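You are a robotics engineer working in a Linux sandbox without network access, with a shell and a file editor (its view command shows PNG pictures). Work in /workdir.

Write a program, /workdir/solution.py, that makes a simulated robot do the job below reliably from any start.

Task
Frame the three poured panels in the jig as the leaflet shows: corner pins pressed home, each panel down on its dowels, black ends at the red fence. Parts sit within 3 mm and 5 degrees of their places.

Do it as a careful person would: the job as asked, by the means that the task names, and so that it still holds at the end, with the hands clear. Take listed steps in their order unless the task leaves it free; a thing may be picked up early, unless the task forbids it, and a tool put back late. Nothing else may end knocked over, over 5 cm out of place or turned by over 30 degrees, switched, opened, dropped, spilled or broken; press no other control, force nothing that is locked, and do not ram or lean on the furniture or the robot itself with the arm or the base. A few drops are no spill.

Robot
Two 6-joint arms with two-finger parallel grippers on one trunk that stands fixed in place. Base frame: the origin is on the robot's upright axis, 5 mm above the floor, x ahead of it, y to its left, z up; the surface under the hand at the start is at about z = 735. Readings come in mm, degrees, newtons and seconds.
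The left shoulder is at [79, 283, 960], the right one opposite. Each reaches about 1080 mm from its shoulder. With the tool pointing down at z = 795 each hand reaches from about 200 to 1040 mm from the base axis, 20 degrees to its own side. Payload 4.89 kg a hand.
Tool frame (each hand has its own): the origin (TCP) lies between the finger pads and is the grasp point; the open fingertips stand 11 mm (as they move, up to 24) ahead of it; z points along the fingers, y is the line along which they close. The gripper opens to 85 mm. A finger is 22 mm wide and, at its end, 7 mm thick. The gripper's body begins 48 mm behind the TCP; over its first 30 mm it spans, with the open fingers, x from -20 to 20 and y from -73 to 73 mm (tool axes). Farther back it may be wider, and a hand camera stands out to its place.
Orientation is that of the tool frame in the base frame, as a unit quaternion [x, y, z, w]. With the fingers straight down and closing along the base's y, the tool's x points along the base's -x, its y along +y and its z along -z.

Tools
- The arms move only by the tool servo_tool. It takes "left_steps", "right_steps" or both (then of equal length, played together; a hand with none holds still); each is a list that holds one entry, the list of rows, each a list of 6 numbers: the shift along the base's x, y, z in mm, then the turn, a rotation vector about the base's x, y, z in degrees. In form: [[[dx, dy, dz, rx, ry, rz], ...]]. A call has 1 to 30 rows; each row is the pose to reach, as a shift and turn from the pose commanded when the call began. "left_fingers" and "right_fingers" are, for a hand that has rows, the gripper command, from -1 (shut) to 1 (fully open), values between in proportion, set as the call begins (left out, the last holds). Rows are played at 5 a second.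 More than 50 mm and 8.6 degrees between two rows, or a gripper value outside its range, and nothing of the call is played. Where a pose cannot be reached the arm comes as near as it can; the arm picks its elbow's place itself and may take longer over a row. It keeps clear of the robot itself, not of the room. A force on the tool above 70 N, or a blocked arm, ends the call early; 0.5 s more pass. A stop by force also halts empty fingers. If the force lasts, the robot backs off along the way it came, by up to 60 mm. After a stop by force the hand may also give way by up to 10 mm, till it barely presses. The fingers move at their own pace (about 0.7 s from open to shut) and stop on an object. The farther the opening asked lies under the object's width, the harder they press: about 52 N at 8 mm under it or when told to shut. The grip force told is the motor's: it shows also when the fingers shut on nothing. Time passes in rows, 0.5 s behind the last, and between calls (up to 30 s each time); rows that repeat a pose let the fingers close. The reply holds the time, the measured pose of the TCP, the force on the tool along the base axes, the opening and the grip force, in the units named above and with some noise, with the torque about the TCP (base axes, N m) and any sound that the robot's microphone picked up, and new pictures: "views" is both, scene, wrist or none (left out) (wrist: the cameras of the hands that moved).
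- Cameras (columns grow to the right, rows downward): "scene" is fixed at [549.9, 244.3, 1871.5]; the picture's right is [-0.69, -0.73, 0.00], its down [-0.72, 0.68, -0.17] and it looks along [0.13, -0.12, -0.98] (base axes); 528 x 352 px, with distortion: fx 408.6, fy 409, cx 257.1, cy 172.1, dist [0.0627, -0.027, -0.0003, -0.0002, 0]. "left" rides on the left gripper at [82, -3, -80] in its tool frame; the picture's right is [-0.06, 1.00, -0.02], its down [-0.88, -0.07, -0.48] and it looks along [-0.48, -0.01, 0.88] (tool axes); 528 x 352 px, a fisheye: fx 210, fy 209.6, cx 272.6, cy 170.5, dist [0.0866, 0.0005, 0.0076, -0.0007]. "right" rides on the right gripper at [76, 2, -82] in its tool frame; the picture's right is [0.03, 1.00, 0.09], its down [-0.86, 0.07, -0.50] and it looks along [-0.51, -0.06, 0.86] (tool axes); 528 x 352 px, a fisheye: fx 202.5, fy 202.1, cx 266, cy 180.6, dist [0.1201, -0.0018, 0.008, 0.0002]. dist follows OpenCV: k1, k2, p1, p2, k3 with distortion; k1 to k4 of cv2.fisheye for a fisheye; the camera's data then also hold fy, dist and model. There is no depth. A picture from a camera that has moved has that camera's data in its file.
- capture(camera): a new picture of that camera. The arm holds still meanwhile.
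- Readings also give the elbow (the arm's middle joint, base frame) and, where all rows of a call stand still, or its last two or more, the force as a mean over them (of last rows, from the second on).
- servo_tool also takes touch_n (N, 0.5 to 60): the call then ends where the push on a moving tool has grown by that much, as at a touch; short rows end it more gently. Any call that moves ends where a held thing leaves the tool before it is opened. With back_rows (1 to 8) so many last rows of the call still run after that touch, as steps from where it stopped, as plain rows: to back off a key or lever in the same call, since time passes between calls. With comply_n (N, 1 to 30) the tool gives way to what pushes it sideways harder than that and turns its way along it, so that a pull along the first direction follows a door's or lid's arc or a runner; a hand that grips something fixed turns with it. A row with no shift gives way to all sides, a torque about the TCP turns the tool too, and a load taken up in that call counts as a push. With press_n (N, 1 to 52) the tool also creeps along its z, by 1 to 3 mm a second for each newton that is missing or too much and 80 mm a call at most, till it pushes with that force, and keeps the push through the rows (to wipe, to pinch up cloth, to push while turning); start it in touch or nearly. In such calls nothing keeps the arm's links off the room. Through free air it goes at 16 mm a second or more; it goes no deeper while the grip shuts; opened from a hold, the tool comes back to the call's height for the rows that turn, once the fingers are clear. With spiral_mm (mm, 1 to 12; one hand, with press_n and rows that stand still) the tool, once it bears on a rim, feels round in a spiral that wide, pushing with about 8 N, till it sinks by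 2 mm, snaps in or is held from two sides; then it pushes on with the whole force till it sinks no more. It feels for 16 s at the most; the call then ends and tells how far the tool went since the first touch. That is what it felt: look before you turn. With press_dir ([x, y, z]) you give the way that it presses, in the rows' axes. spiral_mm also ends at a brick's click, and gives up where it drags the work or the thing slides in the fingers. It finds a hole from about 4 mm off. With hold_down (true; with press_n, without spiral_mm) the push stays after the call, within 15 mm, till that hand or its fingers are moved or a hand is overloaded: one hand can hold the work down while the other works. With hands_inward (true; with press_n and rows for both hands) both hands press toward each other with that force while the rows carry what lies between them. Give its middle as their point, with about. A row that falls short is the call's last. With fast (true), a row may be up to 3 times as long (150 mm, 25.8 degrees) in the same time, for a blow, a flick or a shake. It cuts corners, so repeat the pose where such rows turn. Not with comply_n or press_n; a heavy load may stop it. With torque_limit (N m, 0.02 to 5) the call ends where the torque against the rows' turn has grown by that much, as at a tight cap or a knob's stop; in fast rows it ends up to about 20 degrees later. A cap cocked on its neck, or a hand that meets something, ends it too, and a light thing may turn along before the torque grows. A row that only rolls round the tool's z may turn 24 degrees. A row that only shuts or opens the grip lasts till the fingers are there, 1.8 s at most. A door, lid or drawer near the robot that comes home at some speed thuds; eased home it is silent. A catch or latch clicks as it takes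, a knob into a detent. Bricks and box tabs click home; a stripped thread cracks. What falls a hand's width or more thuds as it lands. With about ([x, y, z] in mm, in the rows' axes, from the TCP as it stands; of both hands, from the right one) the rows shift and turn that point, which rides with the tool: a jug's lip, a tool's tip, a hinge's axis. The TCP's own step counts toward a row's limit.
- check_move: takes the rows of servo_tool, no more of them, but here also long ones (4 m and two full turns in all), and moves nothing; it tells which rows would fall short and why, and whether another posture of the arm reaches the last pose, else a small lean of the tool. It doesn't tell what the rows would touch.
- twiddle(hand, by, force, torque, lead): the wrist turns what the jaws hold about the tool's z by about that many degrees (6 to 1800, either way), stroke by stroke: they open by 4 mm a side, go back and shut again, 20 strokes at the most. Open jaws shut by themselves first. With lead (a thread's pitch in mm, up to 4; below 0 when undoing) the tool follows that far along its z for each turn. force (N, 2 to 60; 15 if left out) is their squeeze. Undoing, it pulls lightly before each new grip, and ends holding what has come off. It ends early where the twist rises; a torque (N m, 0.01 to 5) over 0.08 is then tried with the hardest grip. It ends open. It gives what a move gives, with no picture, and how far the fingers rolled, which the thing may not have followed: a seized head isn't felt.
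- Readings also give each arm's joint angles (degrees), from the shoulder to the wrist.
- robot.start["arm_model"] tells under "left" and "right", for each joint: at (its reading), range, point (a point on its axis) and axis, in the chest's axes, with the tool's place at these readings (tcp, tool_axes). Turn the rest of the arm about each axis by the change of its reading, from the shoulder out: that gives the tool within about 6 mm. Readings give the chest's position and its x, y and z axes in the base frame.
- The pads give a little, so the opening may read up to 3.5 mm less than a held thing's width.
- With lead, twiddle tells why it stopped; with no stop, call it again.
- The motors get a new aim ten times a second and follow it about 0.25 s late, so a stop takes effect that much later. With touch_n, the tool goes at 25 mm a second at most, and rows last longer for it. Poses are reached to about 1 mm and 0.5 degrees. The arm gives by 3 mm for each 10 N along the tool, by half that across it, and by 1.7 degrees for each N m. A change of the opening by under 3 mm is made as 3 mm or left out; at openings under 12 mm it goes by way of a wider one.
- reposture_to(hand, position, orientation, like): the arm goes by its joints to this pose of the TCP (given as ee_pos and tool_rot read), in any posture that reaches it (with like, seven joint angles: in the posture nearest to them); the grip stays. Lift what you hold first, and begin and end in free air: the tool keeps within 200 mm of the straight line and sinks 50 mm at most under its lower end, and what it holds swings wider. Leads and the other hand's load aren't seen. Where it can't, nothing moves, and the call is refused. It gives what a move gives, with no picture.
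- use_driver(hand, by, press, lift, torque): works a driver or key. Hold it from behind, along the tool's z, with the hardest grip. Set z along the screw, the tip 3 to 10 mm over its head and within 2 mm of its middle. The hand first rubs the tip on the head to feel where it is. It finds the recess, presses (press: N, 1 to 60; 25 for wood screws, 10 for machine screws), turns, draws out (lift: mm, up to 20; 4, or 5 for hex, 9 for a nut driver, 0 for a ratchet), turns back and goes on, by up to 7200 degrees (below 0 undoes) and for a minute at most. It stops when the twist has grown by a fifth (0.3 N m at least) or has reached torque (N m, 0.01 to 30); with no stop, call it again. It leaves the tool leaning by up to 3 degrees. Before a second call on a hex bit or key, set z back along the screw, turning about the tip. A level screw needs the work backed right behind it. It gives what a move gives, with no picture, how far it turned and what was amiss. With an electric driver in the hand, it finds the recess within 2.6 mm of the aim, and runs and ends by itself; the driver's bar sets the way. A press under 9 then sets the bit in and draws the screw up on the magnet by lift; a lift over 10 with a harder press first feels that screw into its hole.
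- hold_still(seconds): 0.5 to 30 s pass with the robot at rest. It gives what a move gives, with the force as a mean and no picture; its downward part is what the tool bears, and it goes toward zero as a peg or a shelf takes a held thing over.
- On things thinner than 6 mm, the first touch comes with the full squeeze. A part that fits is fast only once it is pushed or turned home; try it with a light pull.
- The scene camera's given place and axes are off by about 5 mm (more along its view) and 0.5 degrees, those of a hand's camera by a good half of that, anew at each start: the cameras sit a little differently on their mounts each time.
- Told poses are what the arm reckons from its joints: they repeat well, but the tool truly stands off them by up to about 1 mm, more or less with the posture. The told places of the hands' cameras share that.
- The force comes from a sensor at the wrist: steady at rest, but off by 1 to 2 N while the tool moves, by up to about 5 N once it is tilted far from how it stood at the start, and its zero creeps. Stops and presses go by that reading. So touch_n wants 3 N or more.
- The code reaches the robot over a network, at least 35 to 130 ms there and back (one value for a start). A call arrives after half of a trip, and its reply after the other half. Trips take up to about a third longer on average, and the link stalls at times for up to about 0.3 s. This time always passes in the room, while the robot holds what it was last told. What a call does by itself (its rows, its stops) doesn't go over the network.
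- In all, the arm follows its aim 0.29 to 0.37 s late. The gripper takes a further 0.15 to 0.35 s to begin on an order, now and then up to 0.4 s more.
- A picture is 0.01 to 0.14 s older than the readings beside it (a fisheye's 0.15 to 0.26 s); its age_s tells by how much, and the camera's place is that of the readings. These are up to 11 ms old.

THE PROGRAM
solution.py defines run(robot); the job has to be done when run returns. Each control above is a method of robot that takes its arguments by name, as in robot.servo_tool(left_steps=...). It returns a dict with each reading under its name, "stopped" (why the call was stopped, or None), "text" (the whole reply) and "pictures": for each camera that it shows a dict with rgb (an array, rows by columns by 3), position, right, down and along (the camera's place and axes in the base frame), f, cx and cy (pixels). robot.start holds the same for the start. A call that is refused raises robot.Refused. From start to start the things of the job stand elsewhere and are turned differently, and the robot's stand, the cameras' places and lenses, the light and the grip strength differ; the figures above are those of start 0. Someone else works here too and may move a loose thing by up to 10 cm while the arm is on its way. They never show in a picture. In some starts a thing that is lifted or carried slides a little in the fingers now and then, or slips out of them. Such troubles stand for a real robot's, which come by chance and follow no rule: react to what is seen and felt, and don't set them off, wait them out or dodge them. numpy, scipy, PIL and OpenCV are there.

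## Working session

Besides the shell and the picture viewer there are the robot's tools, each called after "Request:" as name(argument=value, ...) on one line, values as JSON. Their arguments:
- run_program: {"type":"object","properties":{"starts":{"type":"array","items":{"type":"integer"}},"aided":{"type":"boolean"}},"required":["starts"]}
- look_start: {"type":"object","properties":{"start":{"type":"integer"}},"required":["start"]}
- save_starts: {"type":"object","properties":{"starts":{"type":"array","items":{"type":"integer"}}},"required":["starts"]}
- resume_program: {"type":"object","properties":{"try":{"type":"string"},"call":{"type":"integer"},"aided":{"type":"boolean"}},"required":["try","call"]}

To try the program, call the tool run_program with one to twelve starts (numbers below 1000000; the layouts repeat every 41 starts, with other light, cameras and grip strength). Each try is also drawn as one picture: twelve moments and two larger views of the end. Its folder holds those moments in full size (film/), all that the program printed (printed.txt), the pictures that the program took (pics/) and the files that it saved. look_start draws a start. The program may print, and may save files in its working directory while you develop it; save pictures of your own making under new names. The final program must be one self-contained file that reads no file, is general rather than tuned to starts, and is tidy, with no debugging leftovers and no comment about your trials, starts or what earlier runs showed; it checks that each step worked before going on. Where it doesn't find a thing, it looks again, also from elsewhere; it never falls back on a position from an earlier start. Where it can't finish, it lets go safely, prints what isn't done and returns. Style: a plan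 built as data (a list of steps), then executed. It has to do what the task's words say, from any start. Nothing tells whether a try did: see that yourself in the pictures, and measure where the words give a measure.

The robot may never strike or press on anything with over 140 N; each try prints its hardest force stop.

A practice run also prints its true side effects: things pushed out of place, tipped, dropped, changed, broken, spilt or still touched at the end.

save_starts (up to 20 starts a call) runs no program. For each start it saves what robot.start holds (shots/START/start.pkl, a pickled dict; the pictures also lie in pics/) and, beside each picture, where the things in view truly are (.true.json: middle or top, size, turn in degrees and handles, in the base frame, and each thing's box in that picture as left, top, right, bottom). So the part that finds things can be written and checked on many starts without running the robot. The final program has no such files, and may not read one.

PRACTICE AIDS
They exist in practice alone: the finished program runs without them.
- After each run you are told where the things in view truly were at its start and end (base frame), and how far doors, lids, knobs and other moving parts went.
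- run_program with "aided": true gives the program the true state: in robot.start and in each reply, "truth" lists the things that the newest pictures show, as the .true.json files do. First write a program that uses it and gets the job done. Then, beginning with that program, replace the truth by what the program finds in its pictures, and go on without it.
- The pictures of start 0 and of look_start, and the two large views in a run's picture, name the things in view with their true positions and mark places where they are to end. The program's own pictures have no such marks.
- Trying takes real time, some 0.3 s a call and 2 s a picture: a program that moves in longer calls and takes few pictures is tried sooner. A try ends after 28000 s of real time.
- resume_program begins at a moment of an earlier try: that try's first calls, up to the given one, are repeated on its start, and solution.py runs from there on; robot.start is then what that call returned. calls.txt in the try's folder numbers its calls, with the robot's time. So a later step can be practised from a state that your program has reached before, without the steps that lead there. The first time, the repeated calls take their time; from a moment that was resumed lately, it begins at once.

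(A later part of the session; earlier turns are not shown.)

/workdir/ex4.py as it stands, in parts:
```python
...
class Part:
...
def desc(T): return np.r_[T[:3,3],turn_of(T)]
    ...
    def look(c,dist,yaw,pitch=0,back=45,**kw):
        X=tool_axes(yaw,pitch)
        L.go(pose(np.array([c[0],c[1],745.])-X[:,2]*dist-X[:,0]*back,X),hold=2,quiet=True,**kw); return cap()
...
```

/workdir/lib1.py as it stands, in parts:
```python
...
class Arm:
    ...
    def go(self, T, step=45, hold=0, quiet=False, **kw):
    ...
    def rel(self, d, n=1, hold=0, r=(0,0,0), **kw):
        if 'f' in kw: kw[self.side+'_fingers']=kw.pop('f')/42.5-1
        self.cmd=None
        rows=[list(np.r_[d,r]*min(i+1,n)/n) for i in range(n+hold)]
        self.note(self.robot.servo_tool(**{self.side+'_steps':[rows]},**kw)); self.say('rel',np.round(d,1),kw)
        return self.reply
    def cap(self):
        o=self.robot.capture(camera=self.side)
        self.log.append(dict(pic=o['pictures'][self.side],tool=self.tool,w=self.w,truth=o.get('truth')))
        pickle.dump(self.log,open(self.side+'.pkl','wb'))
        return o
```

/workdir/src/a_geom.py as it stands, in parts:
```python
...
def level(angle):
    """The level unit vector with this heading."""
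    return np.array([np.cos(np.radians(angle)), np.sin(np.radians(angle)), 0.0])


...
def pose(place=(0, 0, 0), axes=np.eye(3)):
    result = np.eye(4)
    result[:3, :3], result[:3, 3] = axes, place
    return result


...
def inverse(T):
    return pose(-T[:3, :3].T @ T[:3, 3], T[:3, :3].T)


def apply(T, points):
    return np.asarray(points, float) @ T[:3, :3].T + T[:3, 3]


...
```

```bash
cd /workdir && ls && cat src/a_geom.py src/b_view.py src/c_fit.py
```

```text
ex1.py
ex2.py
ex3.py
ex4.py
geo.py
lib0.py
lib1.py
mont.py
pics
runs
shots
solution.py
src
start0
t1.py
t2.py
t3.py
t4.py
t5.py
t6.py
tr.py
v
import itertools
from dataclasses import dataclass, field
from functools import cached_property

import cv2
import numpy as np
from scipy import ndimage
from scipy.spatial.transform import Rotation

UP = np.array([0.0, 0.0, 1.0])


# ---------------------------------------------------------------- poses (4 x 4, mm and degrees)

def unit(v):
    v = np.asarray(v, float)
    return v / np.maximum(np.linalg.norm(v, axis=-1, keepdims=True), 1e-9)


def wrap(angle):
    return (angle + 180.0) % 360.0 - 180.0


def heading(v):
    return np.degrees(np.arctan2(v[1], v[0]))


def level(angle):
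    """The level unit vector with this heading."""
    return np.array([np.cos(np.radians(angle)), np.sin(np.radians(angle)), 0.0])


def angle_between(a, b):
    return np.degrees(np.arccos(np.clip(unit(a) @ unit(b), -1, 1)))


def turn(vector):
    return Rotation.from_rotvec(np.asarray(vector, float), degrees=True).as_matrix()


def turn_of(matrix):
    return Rotation.from_matrix(matrix[:3, :3]).as_rotvec(degrees=True)


def pose(place=(0, 0, 0), axes=np.eye(3)):
    result = np.eye(4)
    result[:3, :3], result[:3, 3] = axes, place
    return result


def flat_pose(place, yaw):
    return pose(place, turn(UP * yaw))


def inverse(T):
    return pose(-T[:3, :3].T @ T[:3, 3], T[:3, :3].T)


def apply(T, points):
    return np.asarray(points, float) @ T[:3, :3].T + T[:3, 3]


def shifted(T, by):
    return pose(T[:3, 3] + by, T[:3, :3])


def swing(a, b):
    """The shortest turn that takes direction a to direction b, as a rotation vector."""
    return unit(np.cross(a, b)) * angle_between(a, b)


def tool_axes(yaw, pitch=0.0):
    """Fingers down, the camera's side toward yaw; a pitch points the fingers toward that side."""
    x = level(yaw)
    return np.column_stack([x, np.cross(-UP, x), -UP]) @ turn([0, pitch, 0])


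# ---------------------------------------------------------------- pictures

def tip_length(opening):
    """How far the fingertips stand ahead of the TCP."""
    return float(np.interp(opening, [0, 12, 20, 40, 60, 72, 85], [23.7, 24.3, 24.1, 22.4, 18.7, 15.5, 10.8]))


def hand_outline(opening):
    """Boxes in the tool frame that cover what the gripper hides from its camera."""
    tip, half = tip_length(opening), opening / 2
    boxes = [((-38, -40, -130), (38, 40, -72)), ((-21, -75, -80), (21, 75, -46))]
    for side in (-1, 1):
        boxes += [((-13, side * (half - 2.5), tip - 45), (13, side * (half + 11), tip + 2.5)),
                  ((-16, side * (half - 2.5), tip - 65), (16, side * (half + 34), tip - 36)),
                  ((-21, side * (half / 2 - 6), -60), (21, side * (half + 36), tip - 42))]
    return np.sort(np.array(boxes, float), axis=1)


def ray_hits(start, end, boxes):
    """Which of the lines from start to end pass through one of the boxes."""
    way = (end - start)[..., None, :]
    way = np.where(abs(way) < 1e-9, 1e-9, way)
    low, high = ((boxes[:, i] - start[..., None, :]) / way for i in (0, 1))
    enter, leave = np.minimum(low, high).max(-1), np.maximum(low, high).min(-1)
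    return ((leave > np.maximum(enter, 0)) & (enter < 1)).any(-1)


def sample(image, pixels):
    """Interpolated values at an array of (column, row)."""
    pixels = np.asarray(pixels, np.float32)
    if not pixels.size:
        return np.zeros(pixels.shape[:-1] + image.shape[2:], np.float32)
    values = cv2.remap(image, pixels.reshape(len(pixels), -1, 2), None, cv2.INTER_LINEAR)
    return values.reshape(pixels.shape[:-1] + image.shape[2:])


class View:
    """One picture, with its lens, the camera's pose and the gripper that stands in front of it."""

    def __init__(self, picture, tool=None, opening=85.0, mount_error=np.eye(4)):
        self.rgb = cv2.GaussianBlur(np.asarray(picture["rgb"], np.float32), (0, 0), 0.6)
        self.light = 255 * (self.rgb / 255) ** 1.8
        self.focal = np.array([picture["f"], picture.get("fy", picture["f"])])
        self.centre = np.array([picture["cx"], picture["cy"]])
        self.dist = np.asarray(picture.get("dist", np.zeros(5)), float)
        self.fisheye = picture.get("model") == "fisheye"
        axes = np.column_stack([picture["right"], picture["down"], picture["along"]])
        self.told = pose(picture["position"], Rotation.from_matrix(axes).as_matrix())
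        self.pose = self.told @ mount_error
        self.tool, self.opening = tool, opening

    @property
    def eye(self):
        return self.pose[:3, 3]

    def radius(self, angle):
        """Distance from the picture's centre, in focal lengths, of a ray at this angle (radians)."""
        k = self.dist
        if self.fisheye:
            t = np.minimum(angle, 1.7)
            return t * np.polyval([k[3], k[2], k[1], k[0], 1], t * t)
        t = np.tan(np.minimum(angle, 0.95))
        return t * np.polyval([k[4], k[1], k[0], 1], t * t)

    def project(self, points, camera=None):
        """Columns and rows of points of the room."""
        p = apply(inverse(self.pose if camera is None else camera), points)
        r = np.maximum(np.hypot(p[..., 0], p[..., 1]), 1e-9)
        return p[..., :2] * (self.radius(np.arctan2(r, p[..., 2])) / r)[..., None] * self.focal + self.centre

    def rays(self, pixels):
        """Directions in the room of the rays through these pixels."""
        xy = (np.asarray(pixels, float) - self.centre) / self.focal
        angles = np.linspace(0, 1.7 if self.fisheye else 0.95, 400)
        angle = np.interp(np.linalg.norm(xy, axis=-1, keepdims=True), self.radius(angles), angles)
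        return np.concatenate([unit(xy) * np.sin(angle), np.cos(angle)], -1) @ self.pose[:3, :3].T

    @cached_property
    def clear(self):
        """1 where the picture shows the room, 0 at its rim and on the gripper."""
        rows, columns = self.rgb.shape[:2]
        pixels = np.stack(np.meshgrid(np.arange(0.5, columns, 2), np.arange(0.5, rows, 2)), -1)
        free = np.ones(pixels.shape[:2], bool)
        if self.fisheye:
            free &= np.linalg.norm(pixels - self.centre, axis=-1) < 0.46 * columns
        if self.tool is not None:
            into_tool = inverse(self.tool)
            far = apply(into_tool, self.eye + 400 * self.rays(pixels))
            free &= ~ray_hits(far, apply(into_tool, self.eye), hand_outline(self.opening))
        free[:2] = free[-2:] = free[:, :2] = free[:, -2:] = False
        return cv2.resize(free.astype(np.float32), (columns, rows))

    def shows(self, points):
        return sample(self.clear, self.project(points)) > 0.9


# ---------------------------------------------------------------- the kit's shapes, fitted to edges

TOP, FOOT, RIM = range(3)


def mirrored(low, high, axes="x"):
    """A box and its mirror images."""
    signs = itertools.product(*[(1, -1) if axis in axes else (1,) for axis in "xyz"])
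    return [(np.multiply(low, sign), np.multiply(high, sign)) for sign in signs]


class Shape:
    """A part made of boxes and drilled holes, with points along its level edges."""

    def __init__(self, boxes, holes=(), scale=1.0):
        self.boxes = np.sort(np.array(boxes, float), axis=1) * scale
        self.holes = np.array(holes, float).reshape(-1, 3) * scale
        self.low, self.high = self.boxes[:, 0].min(0), self.boxes[:, 1].max(0)
        rows = [(*(hole + HOLE_RADIUS * scale * level(a)), *level(a), RIM, 0)
                for hole in self.holes for a in range(0, 360, 30)]
        for (low, high), axis, side in itertools.product(self.boxes, (0, 1), (-1, 1)):
            outward, along = np.eye(3)[axis] * side, np.eye(3)[1 - axis]
            for t in np.linspace(low @ along + 2.5, high @ along - 2.5, max(2, int((high - low) @ along / 4))):
                point = t * along + abs(outward) * (high if side > 0 else low)
                for kind, z, rise in ((TOP, high[2], low[2] - high[2]), (FOOT, low[2], high[2] - low[2])):
                    if self.distance(point + 0.3 * outward + (z + 0.3 * np.sign(rise)) * UP) > 0.1:
                        rows.append((*(point + (z - BEVEL * (kind == TOP)) * UP), *outward, kind, rise))
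        rows = np.array(rows)
        self.points, self.outward, self.kind, self.rise = rows[:, :3], rows[:, 3:6], rows[:, 6], rows[:, 7]

    def distance(self, points):
        """Distance of points from the part; below zero inside it."""
        points = np.asarray(points)[..., None, :]
        beyond = np.maximum(self.boxes[:, 0] - points, points - self.boxes[:, 1])
        return (np.linalg.norm(np.maximum(beyond, 0), axis=-1) + np.minimum(beyond.max(-1), 0)).min(-1)

    def outline(self, eye, pixel):
        """Edge points in sight of the eye, the ways outward and along, and how brightness changes outward.

        Light comes from above, so sides and holes are darker than tops and than the ground."""
        sight = eye - self.points
        facing = (sight * self.outward).sum(1)
        narrow = abs(self.rise) * facing / (sight ** 2).sum(1) < 4 * pixel
        keep = np.where(facing > 0, ~((self.kind == TOP) & narrow), self.kind != FOOT)
        keep &= ~ray_hits(self.points + 0.3 * self.outward + (0.3 + BEVEL) * UP, eye, self.boxes)
        rising = np.where(self.kind == TOP, -1.0 * (facing > 0), 1.0)
        return self.points[keep], self.outward[keep], np.cross(UP, self.outward[keep]), rising[keep]


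# The kit at its nominal size; the actual size is measured on the jig. The jig's origin is the middle
# of its plate's top, with the red fence toward -y. A part's origin is the middle of its underside,
# with x along it; a long bar's ledge lies toward +y, a panel's black end toward -x.
BEVEL, HOLE_RADIUS = 0.5, 2.9
KIT = {
    "jig": dict(boxes=[((-149, -116, -13), (149, 116, 0)), ((-60, -113.8, 0), (60, -102.8, 6)),
                       *mirrored((96, 102.8, 0), (146.7, 113.8, 6), "xy"),
                       *mirrored((136, 62.8, 0), (146.7, 102.8, 6), "xy"),
                       *mirrored((70.3, 38.5, 0), (100.3, 49.6, 5.8), "xy")]),
    "long bar": dict(boxes=[((-112.3, -26, 0), (112.3, -4.2, 18)), ((-111, -4.2, 0), (111, 26.3, 7)),
                            *mirrored((112.3, -26, 0), (135, -4.2, 9))],
                     holes=[(-124, -15, 8.5), (124, -15, 8.5)]),
    "short bar": dict(boxes=[((-79.5, -10.9, 0), (79.5, 10.9, 18)), *mirrored((79.5, -10.9, 9), (102, 10.9, 18))],
                      holes=[(-91, 0, 17.5), (91, 0, 17.5)]),
    "panel": dict(boxes=[((-70, -25, 0), (70, 25, 18))]),
}


class PinShape:
    """A corner pin: its origin is the middle of its head, and x runs toward its tip."""

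    def __init__(self, scale):
        self.half_head, self.radius, self.tip, self.shank = np.array([4.5, 6.5, 19.5, 2.7]) * scale
        self.low = np.array([-self.half_head, -self.radius, -self.radius])
        self.high = np.array([self.tip, self.radius, self.radius])
        self.boxes = np.array([[self.low, -self.low],
                               [(0, -self.shank, -self.shank), (self.tip, self.shank, self.shank)]])

    def distance(self, points):
        x, r = points[..., 0], np.hypot(points[..., 1], points[..., 2])
        return np.minimum(np.maximum(abs(x) - self.half_head, r - self.radius),
                          np.maximum(np.maximum(x - self.tip, -x), r - self.shank))

    def outline(self, eye, pixel):
        """As Shape.outline: the pin's silhouette against the lighter ground."""
        axis, sight = np.eye(3)[0], unit(eye)
        side = unit(np.cross(axis, sight))
        rows = [(x * axis + sign * r * side, sign * side, axis) for sign in (-1, 1)
                for r, stretch in ((self.radius, np.linspace(-0.7, 0.7, 6) * self.half_head),
                                   (self.shank, np.linspace(0.4, 0.9, 10) * self.tip)) for x in stretch]
        for x, r, end in ((-self.half_head, self.radius, -1), (self.half_head, self.radius, 1),
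                          (self.tip, self.shank - 0.5, 1)):
            for angle in np.arange(0, 2 * np.pi, 1 / r):
                radial = np.array([0, np.cos(angle), np.sin(angle)])
                if (radial @ sight) * end * (eye[0] - x) < 0 and abs(radial @ side) < 0.85:
                    rows.append((x * axis + r * radial, unit(radial + end * axis), np.cross(axis, radial)))
        points, outward, along = (np.array(column) for column in zip(*rows))
        beside = (points + 1.5 * outward)[:, None] + np.arange(-20, 20, 1.5)[:, None] * unit(eye - points)[:, None]
        keep = self.distance(beside).min(1) > 0.3
        return points[keep], outward[keep], along[keep], np.ones(keep.sum())


class Edges:
    """The edges of a posed shape that a picture can show, and the picture's contrast across them."""

    STEP = 0.25

    def __init__(self, view, camera, shape, T, reach, blockers):
        eye = camera[:3, 3]
        points, outward, along, rising = shape.outline(apply(np.linalg.inv(T), eye), 1 / view.focal[0])
        keep = sample(view.clear, view.project(apply(T, points), camera)) > 0.9
        for other in blockers:
            into = inverse(other.pose)
            beside = apply(into @ T, points + 1.5 * outward + BEVEL * UP * np.where(rising > 0, 4, -1)[:, None])
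            keep &= ~ray_hits(beside, apply(into, eye), other.shape.boxes)
        self.points, rising = points[keep], rising[keep, None]

        def seen(shift):
            return view.project(apply(T, self.points + shift), camera)

        self.at = seen(0.0)
        along = unit(seen(0.1 * along[keep]) - self.at)
        self.across = along[:, ::-1] * (1, -1)
        self.across *= np.sign(((seen(0.1 * outward[keep]) - self.at) * self.across).sum(1))[:, None]
        self.offsets = np.arange(-reach, reach + 0.01, self.STEP)
        across, along = self.across[:, None], along[:, None]
        line = self.at[:, None] + self.offsets[:, None] * across
        image = view.light[..., 2:].copy() if isinstance(shape, PinShape) else view.light   # brass is dark in blue
        outer, inner = (sum(sample(image, line + side * across + k * along) for k in (-1, 0, 1)) / 3
                        for side in (0.7, -0.7))
        step = outer - inner
        contrast = np.where(rising == 0, np.sqrt((step ** 2).mean(-1)), rising * step.mean(-1))
        self.contrast = contrast / (2 * outer.mean((1, 2))[:, None] + 14)

    def peaks(self):
        """Where the contrast peaks, in pixels across each edge, and how far to trust that."""
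        top = self.contrast.max(1, keepdims=True)
        best = self.offsets[self.contrast.argmax(1)]
        share = np.maximum(self.contrast - 0.8 * top, 0) * (abs(self.offsets - best[:, None]) < 1.5)
        offset = (share * self.offsets).sum(1) / (share.sum(1) + 1e-9)
        return offset, np.clip((top[:, 0] - 0.03) / 0.07, 0, 1) * (abs(best) < self.offsets[-1])


@dataclass
class Fit:
    x: np.ndarray           # the parameters found
    support: float          # share of the edges in sight that the pictures confirm
    count: int              # number of edge points in sight


def fit_edges(shape, views, placing, spread, search=0.0, blockers=()):
    """Fit parameters so that the shape's edges lie on those in the pictures.

    placing(x, view) gives the camera's and the shape's pose; spread is how far each parameter is
    expected to be off. The first three are scanned over search mm before all are refined."""
    spread = np.asarray(spread, float)
    x = np.zeros(len(spread))

    def linearise(reach):
        edges, slopes = [], []
        for view in views:
            camera, T = placing(x, view)
            found = Edges(view, camera, shape, T, reach, blockers)
            moved = [placing(x + 0.01 * axis, view) for axis in np.eye(len(x))]
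            slopes.append(np.stack([((view.project(apply(T, found.points), camera) - found.at)
                                     * found.across).sum(1) / 0.01 for camera, T in moved], 1))
            edges.append(found)
        return edges, np.concatenate(slopes)

    def peaks(edges):
        return (np.concatenate(column) for column in zip(*(found.peaks() for found in edges)))

    if search:
        reach = np.ceil(2.5 * search)
        edges, slope = linearise(reach)
        if len(slope):
            contrast = np.tanh(np.maximum(np.concatenate([found.contrast for found in edges]), 0) / 0.15)
            steps = np.linspace(-search, search, 15)
            trials = np.array(list(itertools.product(steps, steps, np.degrees(steps / shape.high[0]))))
            index = np.rint((trials @ slope[:, :3].T + reach) / Edges.STEP).astype(int)
            gain = contrast[np.arange(len(slope)), index.clip(0, contrast.shape[1] - 1)].sum(1)
            x[:3] = trials[np.argmax(gain - 0.3 * ((trials / spread[:3]) ** 2).sum(1))]
    for reach in (4, 3, 2, 2):
        edges, slope = linearise(reach)
        offset, trust = peaks(edges)
        step = np.zeros(len(x))
        for _ in range(6):
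            weight = trust / (1 + ((offset - slope @ step) / (reach / 4)) ** 2)
            step = np.linalg.solve(slope.T @ (weight[:, None] * slope) + np.diag(spread ** -2),
                                   slope.T @ (weight * offset) - x / spread ** 2)
        x = x + step
    confirmed = trust * (abs(offset - slope @ step) < 0.8)
    return Fit(x, confirmed.sum() / max(len(confirmed), 30), len(confirmed))


def nudged(T, x):
    """A pose moved in its own axes by x, y, yaw, z, roll and pitch."""
    return T @ pose((x[0], x[1], x[3]), turn((x[4], x[5], x[2])))


def fit_pose(shape, T, views, spread, search=0.0, blockers=()):
    fit = fit_edges(shape, views, lambda x, view: (view.pose, nudged(T, x)), spread, search, blockers)
    return nudged(T, fit.x), fit


def fit_jig_and_mount(T, scale, views, search=0.0):
    """The jig's pose, the kit's size and the error of the camera's mount, from pictures of the jig."""
    def unpack(x):
        return nudged(T, [*x[:4], 0, 0]), scale + x[4] / 100, pose(x[5:8], turn(x[8:]))

    def placing(x, view):
        jig, size, mount_error = unpack(x)
        return view.told @ mount_error, jig @ np.diag([size, size, size, 1])

    fit = fit_edges(Shape(**KIT["jig"]), views, placing, [10, 10, 5, 10, 5, 3, 3, 3, 0.5, 0.5, 0.5], search)
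    return (*unpack(fit.x), fit)
```

```bash
cd /workdir && cat lib1.py ex4.py && cat runs/008_start0/printed.txt && ls runs/008_start0 runs/008_start0/pics && cat mont.py tr.py
```

```text
import pickle
class Arm:
    def __init__(self, robot, side):
        self.robot, self.side = robot, side
        self.sign = 1 if side == 'left' else -1
        self.base = np.array(robot.start['chest position']) + robot.start['arm_model'][side]['point'][0]
        self.note(robot.start); self.log=[];self.cmd=None
    def note(self, r):
        self.reply = r
        self.tool = pose(r[self.side+'_ee_pos'], Rotation.from_quat(r[self.side+'_tool_rot']).as_matrix())
        self.q = r[self.side+'_joint angles']; self.F=r[self.side+'_force']; self.w=r[self.side+'_grip_width']
    def ik(self, T):
        z = T[:3,2]; W = T[:3,3] - 242*z - self.base
        r = np.hypot(*W[:2])
        if r < 150: return None
        h = heading(W) + self.sign*np.degrees(np.arcsin(134/r))
        u, v = level(h), level(h+90)
        a = unit(np.cross(z, v))
        P = W - 100*a
        pu, pz = P@u, P[2]
        c = (pu*pu+pz*pz-425**2-392**2)/(2*425*392)
        if abs(c) > 1: return None
        q4 = np.degrees(np.arccos(c))
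        q2 = np.degrees(np.arctan2(pu,pz) - np.arctan2(392*np.sqrt(1-c*c), 425+392*c))
        q5 = q2+q4+np.degrees(np.arctan2(a[2], a@u))
        q6 = 90+self.sign*np.degrees(np.arcsin(z@v))
        q7 = self.sign*np.degrees(np.arctan2(T[:3,0]@np.cross(z,a), -T[:3,0]@a))
        return np.array([-self.sign*h,q2,q4,q5,q6,q7])
    def go(self, T, step=45, hold=0, quiet=False, **kw):
        A = self.tool if self.cmd is None else self.cmd
        q = self.ik(T)
        if q is None: print('UNREACHABLE', T[:3,3]); return None
        la, lb = swing(-UP, A[:3,2]), swing(-UP, T[:3,2])
        ya, yb = heading(turn(-la)@A[:3,0]), heading(turn(-lb)@T[:3,0])
        guess = self.sign*((q[5]-q[0])-(self.q[6]-self.q[0]))
        dy = guess+wrap(yb-ya-guess)
        d = T[:3,3]-A[:3,3]
        n = int(max(1,np.ceil(np.linalg.norm(d)/step),np.ceil((abs(dy)+np.linalg.norm(lb-la))/8)))
        Ts = [pose(A[:3,3]+d*t, turn(la+(lb-la)*t)@tool_axes(ya+dy*t)) for t in np.minimum(np.arange(1,n+1+hold)/n,1)]
        if 'f' in kw: kw[self.side+'_fingers']=kw.pop('f')/42.5-1
        for i in range(0,len(Ts),30):
            rows=[[*(X[:3,3]-A[:3,3]),*turn_of(X[:3,:3]@A[:3,:3].T)] for X in Ts[i:i+30]]
            self.note(self.robot.servo_tool(**{self.side+'_steps':[rows]},**kw)); A=Ts[i:i+30][-1]
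            if self.reply['stopped']: break
        self.cmd=None if self.reply['stopped'] else T
        if not quiet: self.say('go err',(self.tool[:3,3]-T[:3,3]).round(1),turn_of(self.tool[:3,:3]@T[:3,:3].T).round(2))
        return self.reply
    def say(self,*a):
        extra={k:v for k,v in self.reply.items() if not k.startswith(('left','right','chest','text','truth','pictures','clock','stopped'))}
        print(*a,'->',self.tool[:3,3],'F',self.F,'w',self.w,(self.reply['stopped'] or '').replace('the force on the tool changed by as much as was asked; the commanded pose now lies on the row','touch').replace('s line, as far along as the tool got',''),self.reply['clock'],extra or '')
    def rel(self, d, n=1, hold=0, r=(0,0,0), **kw):
        if 'f' in kw: kw[self.side+'_fingers']=kw.pop('f')/42.5-1
        self.cmd=None
        rows=[list(np.r_[d,r]*min(i+1,n)/n) for i in range(n+hold)]
        self.note(self.robot.servo_tool(**{self.side+'_steps':[rows]},**kw)); self.say('rel',np.round(d,1),kw)
        return self.reply
    def cap(self):
        o=self.robot.capture(camera=self.side)
        self.log.append(dict(pic=o['pictures'][self.side],tool=self.tool,w=self.w,truth=o.get('truth')))
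        pickle.dump(self.log,open(self.side+'.pkl','wb'))
        return o
@dataclass
class Part:
    shape:object
    pose:object
np.set_printoptions(precision=2,suppress=True,linewidth=200)
def desc(T): return np.r_[T[:3,3],turn_of(T)]
def run(robot):
    L=Arm(robot,'left')
    ME=pose([2.2,-.14,1.8],turn([-.31,-.24,-.28]));s=.9645
    S={k:Shape(**v,scale=s) for k,v in KIT.items()};PS=PinShape(s)
    def cap(): return View(L.cap()['pictures']['left'],L.tool,L.w,ME)
    def look(c,dist,yaw,pitch=0,back=45,**kw):
        X=tool_axes(yaw,pitch)
        L.go(pose(np.array([c[0],c[1],745.])-X[:,2]*dist-X[:,0]*back,X),hold=2,quiet=True,**kw); return cap()
    J=flat_pose([729,90,746],-117)
    P=[Part(S['jig'],J)]+[Part(S[k],J@flat_pose(np.array(p)*s,y)) for k,p,y in[('long bar',(0,76,0),180),('long bar',(0,-76,0),0),('short bar',(124,0,1),-90),('short bar',(-124,0,0),-90)]]
    def refit(V):
        for p in P:
            p.pose,f=fit_pose(p.shape,p.pose,V,[3,3,1,2,.01,.01 if p is P[0] else 1],2,[q for q in P if q is not p]); print('  ',desc(inverse(P[0].pose)@p.pose if p is not P[0] else p.pose),round(f.support,2))
        return P[0].pose
    T=pose([700,60,830],tool_axes(152))
    for d in[(0,0,0),(0,0,0),(.5,0,0),(1,0,0),(1,.5,0),(1,1,0),(1,2,0),(1,1,0),(0,0,0)]:
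        print(d,end='');L.go(shifted(T,d))
    L.go(shifted(T,(0,0,-10)),step=2);L.go(shifted(T,(0,0,-10)),hold=10)
    L.go(pose(apply(J,(124*s,0,55)),tool_axes(152)),f=0,hold=2,quiet=True)
    L.rel([0,0,-20],10,touch_n=5);L.rel([0,0,0],8,press_n=40);L.rel([0,0,30],3)
    J=refit([look((729,86),130,152,10,25)])
    # stage a pin
    v=look((478,9),60,185,0,35,f=30)
    Tp,f=fit_pose(PS,flat_pose(np.array([478,9,741.3])-7.3*level(185),185),[v],[3,3,10,.3,.1,1],3);print('PIN',desc(Tp),f)
    G=pose([0,0,24.3-5],tool_axes(0))
    L.go(shifted(Tp@G,UP*20),quiet=True);L.go(shifted(Tp@G,-UP*4),step=3,touch_n=3);L.rel([0,0,1.5]);L.rel([0,0,0],f=0)
    L.rel([0,0,70],3)
    Ts=J@flat_pose([0,0,6.3],180)
    L.go(shifted(Ts@G,UP*50),quiet=True);L.go(shifted(Ts@G,UP*5),quiet=True);L.go(shifted(Ts@G,-UP*4),step=1.5,touch_n=3)
    L.rel([0,0,0],f=24);L.rel([0,0,25],2)
    PI=55;c,sn=np.cos(np.radians(PI)),np.sin(np.radians(PI))
    X=tool_axes(0,PI); G=pose(np.array([-3.5,0,-6.3+.6])-X@[-11,0,24.3],X)
    L.go(shifted(Ts@G,UP*14+Ts[:3,0]*-22),hold=2,quiet=True);v=cap()
    Ts,f=fit_pose(PS,Ts,[v],[3,3,10,.1,.1,.1],3);print('PIN',desc(Ts),f)
    L.go(shifted(Ts@G,UP*14),quiet=True);L.go(shifted(Ts@G,-UP*4),step=1.5,touch_n=3);print('touch',desc(inverse(Ts)@L.tool@inverse(G)))
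    L.rel([0,0,.8]);L.rel([0,0,0],f=0);G=inverse(Ts)@L.tool
    L.rel([0,0,40],3,hold=2);v=cap();Th,f=fit_pose(PS,L.tool@inverse(G),[v],[2,.5,2,.3,.1,2],2);print('HAND',f)
    hole=apply(P[4].pose,S['short bar'].holes[1])
    Tg=pose(hole+UP*(PS.tip+.5),turn(UP*(-117+180+45))@turn([0,90,0]))
    L.go(shifted(Tg@G,UP*30),quiet=True);L.go(shifted(Tg@G,UP*4),hold=2);v=cap();Th,f=fit_pose(PS,L.tool@inverse(G),[v],[2,.5,2,.3,.1,2],2);print('HAND',f)
    L.go(shifted(Tg@G,-UP*8),step=1,touch_n=4);print('depth',desc(inverse(Tg)@L.tool@inverse(G)));cap()
    if (L.tool@inverse(G))[2,3]>Tg[2,3]-3:
        L.rel([0,0,0],3,press_n=10,press_dir=[0,0,-1],spiral_mm=3);print('depth',desc(inverse(Tg)@L.tool@inverse(G)));cap()
    L.rel([0,0,0],f=24);cap();L.rel([0,0,40],3)
    L.go(pose(hole+UP*55-level(152)*40,tool_axes(152)),f=0,hold=2,quiet=True);cap()
    L.go(pose(hole+UP*55,tool_axes(152)),quiet=True)
    L.rel([0,0,-30],15,touch_n=4);print('head top',L.tool[2,3]-23.7-hole[2])
    for n in(15,30,52):
        L.rel([0,0,0],8,press_n=n);print('head top',L.tool[2,3]-23.7-hole[2])
    L.rel([0,0,60],3);look(hole,60,152,-20,30)
    J=refit([look((729,86),130,152,10,25)])
    # a panel
    sh=S['panel'];T=flat_pose([624,-151,741],-23)
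    G=pose([0,0,18*s-11+tip_length(48)],tool_axes(180))
    V=[look(T[:3,3],100,157,0,25,f=68),look(T[:3,3],60,157,0,0)]
    T,f=fit_pose(sh,T,V,[5,5,3,3,.1,.1],4);print('PANEL',desc(T),f)
    L.go(T@G,step=5,touch_n=6);L.rel([0,0,0],f=0);G=inverse(T)@L.tool;L.rel([0,0,60],3)
    goal=J@flat_pose([70*s,0,7*s],90)
    L.go(shifted(goal@G,UP*40),quiet=True);L.go(shifted(goal@G,UP*14),hold=2);v=cap()
    Th,f=fit_pose(sh,L.tool@inverse(G),[v],[1,1,1,.3,.1,.3],2);print('HAND',f);G=inverse(Th)@L.tool
    L.go(shifted(goal@G,UP*10));L.go(shifted(goal@G,-UP*3),step=1,touch_n=4);print('SEAT',desc(inverse(goal)@L.tool@inverse(G)))
    for n in(15,40):
        L.rel([0,0,0],8,press_n=n);print('SEAT',desc(inverse(goal)@L.tool@inverse(G)))
    L.rel([0,0,16],4);L.rel([0,0,0],f=58);L.rel([0,0,50],3,hold=2);cap()
(0, 0, 0)go err [-0.8  0.4 -0.1] [-0.17  0.28  0.23] -> [699.2  60.4 829.9] F [0.4, -0.2, 0.1] w 30.8  211.4 
(0, 0, 0)go err [-0.6  0.4 -0.3] [-0.14  0.39  0.09] -> [699.4  60.4 829.7] F [0.6, -0.5, 0.1] w 30.8  212.4 
(0.5, 0, 0)go err [0.1 0.6 0. ] [-0.14  0.39  0.23] -> [700.6  60.6 830. ] F [0.5, -0.2, 0.2] w 30.8  213.4 
(1, 0, 0)go err [-0.5  0.5  0.1] [-0.14  0.39  0.23] -> [700.5  60.5 830.1] F [0.2, -0.2, -0.1] w 30.8  214.4 
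(1, 0.5, 0)go err [0.  0.6 0. ] [-0.14  0.39  0.09] -> [701.   61.1 830. ] F [-0.1, 0.2, -0.1] w 30.8  215.4 
(1, 1, 0)go err [0.  0.1 0. ] [-0.14  0.39  0.23] -> [701.   61.1 830. ] F [0.1, -0.2, -0.3] w 30.8  216.4 
(1, 2, 0)go err [ 0.1  0.4 -0.1] [-0.14  0.39  0.09] -> [701.1  62.4 829.9] F [-0.4, -0.2, 0.0] w 30.8  217.4 
(1, 1, 0)go err [0.1 0.2 0.1] [-0.14  0.39  0.23] -> [701.1  61.2 830.1] F [0.0, 0.1, -0.2] w 30.8  218.3 
(0, 0, 0)go err [ 0.3  0.4 -0.1] [-0.14  0.39  0.23] -> [700.3  60.4 829.9] F [0.1, 0.1, 0.2] w 30.8  219.3 
go err [0.3 0.2 0.2] [-0.14  0.39  0.23] -> [700.3  60.2 820.2] F [-0.1, 0.3, 0.4] w 30.8  221.1 
go err [0.3 0.2 0.3] [-0.14  0.39  0.23] -> [700.3  60.2 820.3] F [0.0, 0.4, 0.4] w 30.8  224.1 
rel [  0   0 -20] {'touch_n': 5} -> [675.  -16.  790.8] F [0.0, 0.0, 2.1] w 0.0 stopped in row 8 (left hand): touch' 227.9 
rel [0 0 0] {'press_n': 40} -> [676.  -16.2 790.2] F [-7.5, 6.8, 40.2] w 0.0  230.3 
rel [ 0  0 30] {} -> [674.4 -16.1 800.6] F [0.2, 0.2, -0.2] w 0.0  231.7 
   [ 730.17   88.68  746.09    0.     -0.   -117.26] 0.79
   [  0.45  73.42   0.84   0.27   0.   179.98] 0.73
   [ -0.46 -74.36  -0.53  -0.     0.11  -0.05] 0.97
   [119.94  -0.52   3.55   0.8    0.8  -91.08] 0.94
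   [-119.56    0.65    2.09    0.11    0.11  -89.96] 0.87
PIN [ 485.05   12.94  741.3     0.01    0.   -173.9 ] Fit(x=array([-0.07, -3.31,  1.1 ,  0.  ,  0.  ,  0.01]), support=np.float64(0.17509753053063276), count=56)
go err [ 0.1 -0.   1.3] [ 0.1   0.24 -0.26] -> [485.1  12.9 757.9] F [0.1, 0.2, 0.9] w 30.0 stopped in row 8 (left hand): touch' 240.4 
rel [0.  0.  1.5] {} -> [485.3  13.  759.6] F [0.1, 0.1, 0.1] w 30.0  241.4 
rel [0 0 0] {'left_fingers': -1.0} -> [485.3  13.  759.7] F [0.4, 0.1, 0.4] w 23.0  242.9 
rel [ 0  0 70] {} -> [485.   13.1 830. ] F [0.0, 0.0, -0.5] w 23.0  244.3 
go err [ 0.2 -0.5  3.5] [-0.02  0.26  0.29] -> [730.4  88.2 771.2] F [-0.2, 0.4, 0.8] w 23.0 stopped in row 6 (left hand): touch' 251.2 
rel [0 0 0] {'left_fingers': -0.43529411764705883} -> [730.4  88.2 771.2] F [-0.2, 0.5, 0.5] w 23.8  252.8 
rel [ 0  0 25] {} -> [730.5  88.1 796.6] F [0.0, 0.3, -0.5] w 23.8  254.0 
PIN [726.19  90.89 752.39  -0.    -0.    68.02] Fit(x=array([ 0.14,  4.55,  5.29, -0.  , -0.  , -0.  ]), support=np.float64(0.2781847406620372), count=56)
go err [0.2 0.1 3. ] [-0.05  0.05 -0.34] -> [720.   75.1 768.6] F [0.5, 1.0, 0.4] w 23.8 stopped in row 12 (left hand): touch' 261.1 
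touch [ 0.12 -0.26 -1.06  0.02  0.06 -0.34]
rel [0.  0.  0.8] {} -> [720.1  74.9 769.5] F [0.5, 1.1, -0.8] w 23.8  262.1 
rel [0 0 0] {'left_fingers': -1.0} -> [719.6  74.8 770. ] F [-0.6, 0.1, 1.1] w 0.0  263.5 
rel [ 0  0 40] {} -> [719.4  75.3 809.5] F [0.4, 0.5, -1.6] w 0.0  265.2 
HAND Fit(x=array([0., 0., 0., 0., 0., 0.]), support=np.float64(0.0), count=4)
go err [ 0.4  0.  -0.2] [-0.18  0.19 -0.02] -> [702.3 251.6 805.3] F [0.0, -0.7, 0.7] w 0.0  270.8 
HAND Fit(x=array([ 0.7 ,  0.  ,  0.01,  0.01, -0.  , -0.07]), support=np.float64(0.018802085101959205), count=5)
go err [0.7 0.5 0.3] [-0.18  0.19 -0.02] -> [702.6 252.1 793.8] F [-0.2, -0.2, 0.7] w 0.0  274.2 
depth [ 7.7  -0.75  0.26  0.02  0.11  0.23]
rel [0 0 0] {'left_fingers': -0.43529411764705883} -> [702.5 252.1 793.8] F [-0.1, -0.4, 0.7] w 24.2  275.7 
rel [ 0  0 40] {} -> [702.2 252.  833.3] F [0.0, -0.2, -0.2] w 24.2  277.2 
rel [  0   0 -30] {'touch_n': 4} -> [707.6 234.4 790.1] F [0.0, 0.2, 0.5] w 0.0  285.4 
head top 1.5602298793282898
rel [0 0 0] {'press_n': 15} -> [707.5 234.5 787.1] F [-3.3, 0.9, 14.3] w 0.0  287.8 
head top -1.4397701206717102
rel [0 0 0] {'press_n': 30} -> [707.7 234.5 787. ] F [-7.9, 1.7, 29.5] w 0.0  290.1 
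head top -1.539770120671733
rel [0 0 0] {'press_n': 52} -> [708.4 234.5 786.5] F [-11.6, 1.3, 50.5] w 0.0  292.5 
head top -2.039770120671733
rel [ 0  0 60] {} -> [707.3 235.  823.2] F [-0.3, 0.2, -0.4] w 0.0  294.8 
   [ 731.49   88.87  745.88    0.     -0.   -117.41] 0.88
   [  -0.82   73.22    1.6    -0.72   -0.   -179.91] 0.73
   [ -0.28 -74.29  -0.13  -0.     0.2   -0.08] 0.96
   [120.09  -0.46   3.91   0.89   0.89 -90.91] 0.93
   [-118.16    0.61    4.07    0.2     0.2   -89.9 ] 0.88
PANEL [ 624.67 -150.3   740.7     0.     -0.01  -22.3 ] Fit(x=array([ 0.34,  0.9 ,  0.7 , -0.3 ,  0.  , -0.01]), support=np.float64(0.8338934390674179), count=180)
go err [ 0.2 -0.4  0.1] [ 0.07 -0.24  0.04] -> [ 624.9 -150.7  768.1] F [0.1, 0.4, 0.2] w 67.9  307.0 
rel [0 0 0] {'left_fingers': -1.0} -> [ 624.8 -150.7  768.3] F [-0.1, 0.2, 0.3] w 48.4  309.3 
rel [ 0  0 60] {} -> [ 624.4 -150.6  828.5] F [0.1, 0.3, -1.1] w 48.4  310.7 
go err [ 0.5 -0.5 -0.4] [-0.16 -0.2  -0.04] -> [701.   28.  793.8] F [-0.1, 0.1, -0.3] w 48.4  313.9 
HAND Fit(x=array([-0.02,  0.28, -0.12, -0.2 , -0.  ,  0.04]), support=np.float64(0.5921113785748514), count=51)
go err [ 0.2 -0.2 -0.2] [-0.11 -0.05 -0.16] -> [700.6  28.1 790.2] F [0.0, 0.0, 0.0] w 48.4  315.0 
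go err [ 0.7 -0.1 11. ] [ 0.08  0.25 -0.16] -> [701.1  28.2 788.4] F [0.1, -0.3, 0.6] w 48.4 stopped in row 6 (left hand): touch' 316.9 
SEAT [ 0.54  0.24  7.98 -0.04  0.26 -0.16]
rel [0 0 0] {'press_n': 15} -> [701.2  28.2 788.2] F [-3.2, 1.4, 15.5] w 48.4  319.3 
SEAT [ 0.59  0.22  7.78 -0.18  0.35 -0.16]
rel [0 0 0] {'press_n': 40} -> [701.2  28.1 787.9] F [-9.6, 4.7, 38.8] w 48.4  321.7 
SEAT [ 0.85  0.18  7.48 -0.07 -0.1  -0.16]
rel [ 0  0 16] {} -> [701.5  27.6 780.5] F [-0.3, 0.1, 1.6] w 48.4 stopped in row 1 (left hand): the force on the tool passed its limit at 92 N (the readings are from after the stop); the commanded pose is now the measured one 322.5 {'stops so far': '1, the hardest at 92 N'}
rel [0 0 0] {'left_fingers': 0.3647058823529412} -> [701.5  27.6 779.7] F [-0.3, 0.3, 0.5] w 58.5  323.7 {'stops so far': '1, the hardest at 92 N'}
rel [ 0  0 50] {} -> [701.5  27.7 830.1] F [-0.1, 0.2, -0.6] w 58.5  325.5 {'stops so far': '1, the hardest at 92 N'}
runs/008_start0:
calls.txt
film
film.png
left.pkl
pics
printed.txt
solution.py

runs/008_start0/pics:
159_left.json
159_left.png
178_left.json
178_left.png
180_left.json
180_left.png
194_left.json
194_left.png
200_left.json
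200_left.png
204_left.json
204_left.png
206_left.json
206_left.png
208_left.json
208_left.png
211_left.json
211_left.png
220_left.json
220_left.png
222_left.json
222_left.png
225_left.json
225_left.png
227_left.json
227_left.png
233_left.json
233_left.png
242_left.json
242_left.png
import sys,cv2,numpy as np,glob
def mont(files,out,cols=2,k=1.5):
    ims=[]
    for f in files:
        im=cv2.imread(f) if isinstance(f,str) else f
        im=cv2.resize(im,None,fx=k,fy=k,interpolation=cv2.INTER_CUBIC)
        if isinstance(f,str): cv2.putText(im,f.split('/')[-1][:-4],(3,14),0,.5,(0,255,255),1)
        ims.append(im)
    H=max(i.shape[0] for i in ims);W=max(i.shape[1] for i in ims)
    ims=[cv2.copyMakeBorder(i,0,H-i.shape[0],0,W-i.shape[1],0) for i in ims]
    while len(ims)%cols: ims.append(np.zeros_like(ims[0]))
    cv2.imwrite(out,np.vstack([np.hstack(ims[i:i+cols]) for i in range(0,len(ims),cols)]))
if __name__=='__main__':
    d=glob.glob('runs/'+sys.argv[1]+'_*')[0]; cols=int(sys.argv[2]);k=float(sys.argv[3])
    fs=[g for a in sys.argv[4:] for g in sorted(glob.glob(f'{d}/pics/{int(a):03d}_*.png'))]
    mont(fs,'v/m.png',cols,k)
import json,pickle
def truth(s):
    T=[]
    for c in ['scene','left','right']:
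        for t in json.load(open(f'/workdir/shots/{s}/pics/000_{c}.true.json'))['things']:
            if not any(u['name']==t['name'] and u.get('centre')==t.get('centre') for u in T): T.append(t)
    return T
def start(s): return pickle.load(open(f'/workdir/shots/{s}/start.pkl','rb'))
```

```bash
cd /workdir && python3 mont.py 008 3 1.0 178 180 194 200 222 227
```

```text
(no output)
```

View /workdir/v/m.png

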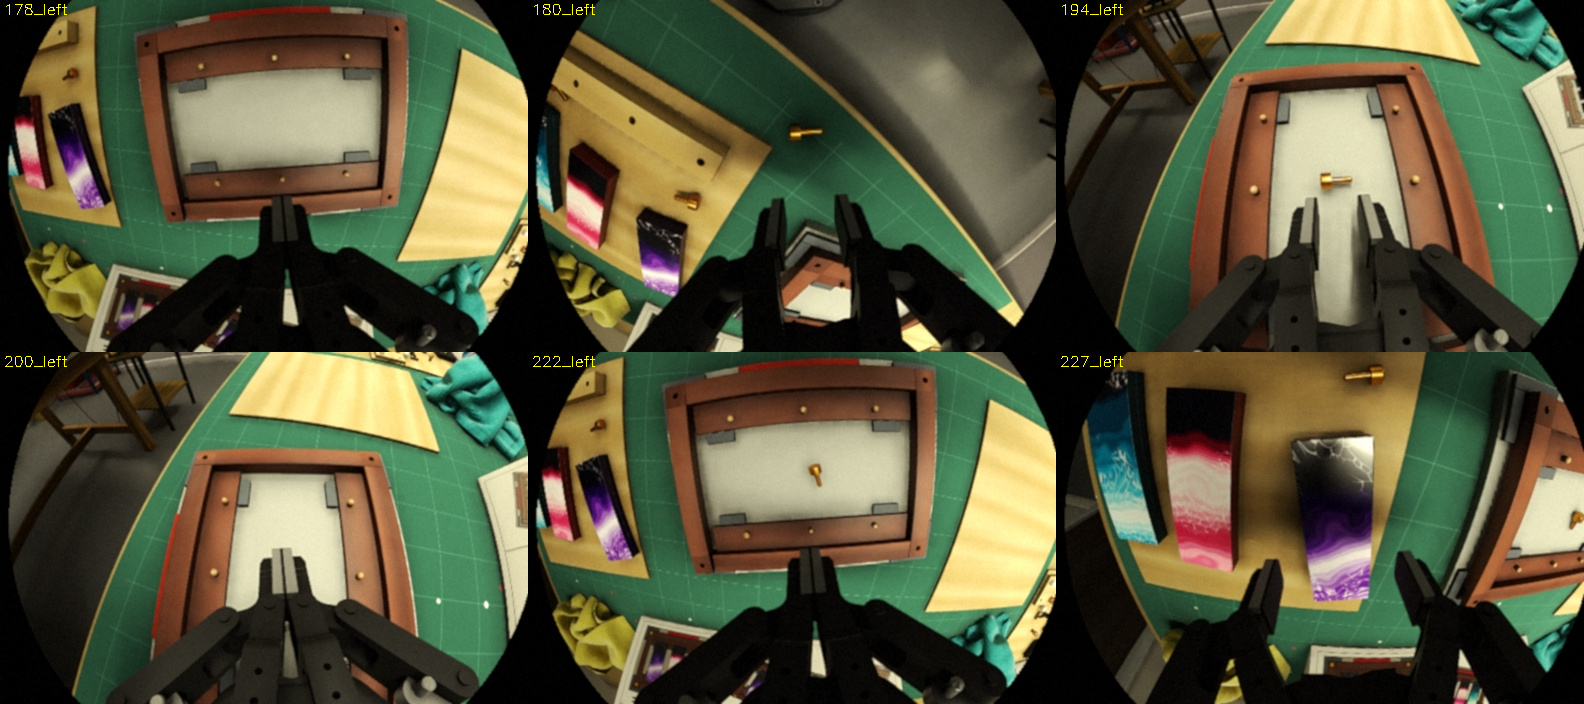

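```bash
cd /workdir && python3 - <<'E'
s=open('ex4.py').read()
a=s.index("    T=pose([700,60,830]"); b=s.index("    L.go(pose(apply(J,(124*s,0,55))")
s=s[:a]+s[b:]
s=s.replace("v=look((478,9),60,185,0,35,f=30)","v=look((478,9),60,95,0,35,f=30)").replace("-7.3*level(185),185)","-7.3*level(95),95)")
a=s.index("    for n in(15,40):")
s=s[:a]+'''    L.rel([0,0,0],3,press_n=10,spiral_mm=3);print('SEAT',desc(inverse(goal)@L.tool@inverse(G)));print(L.reply['text'])
    for n in(20,30):
        L.rel([0,0,0],8,press_n=n);print('SEAT',desc(inverse(goal)@L.tool@inverse(G)))
    L.rel([0,0,12],4);L.rel([0,0,0],f=58);L.rel([0,0,50],3,hold=2);cap()
'''
open('ex5.py','w').write(s)
E
cat src/a_geom.py src/b_view.py src/c_fit.py lib1.py ex5.py > solution.py
```

```text
(no output)
```

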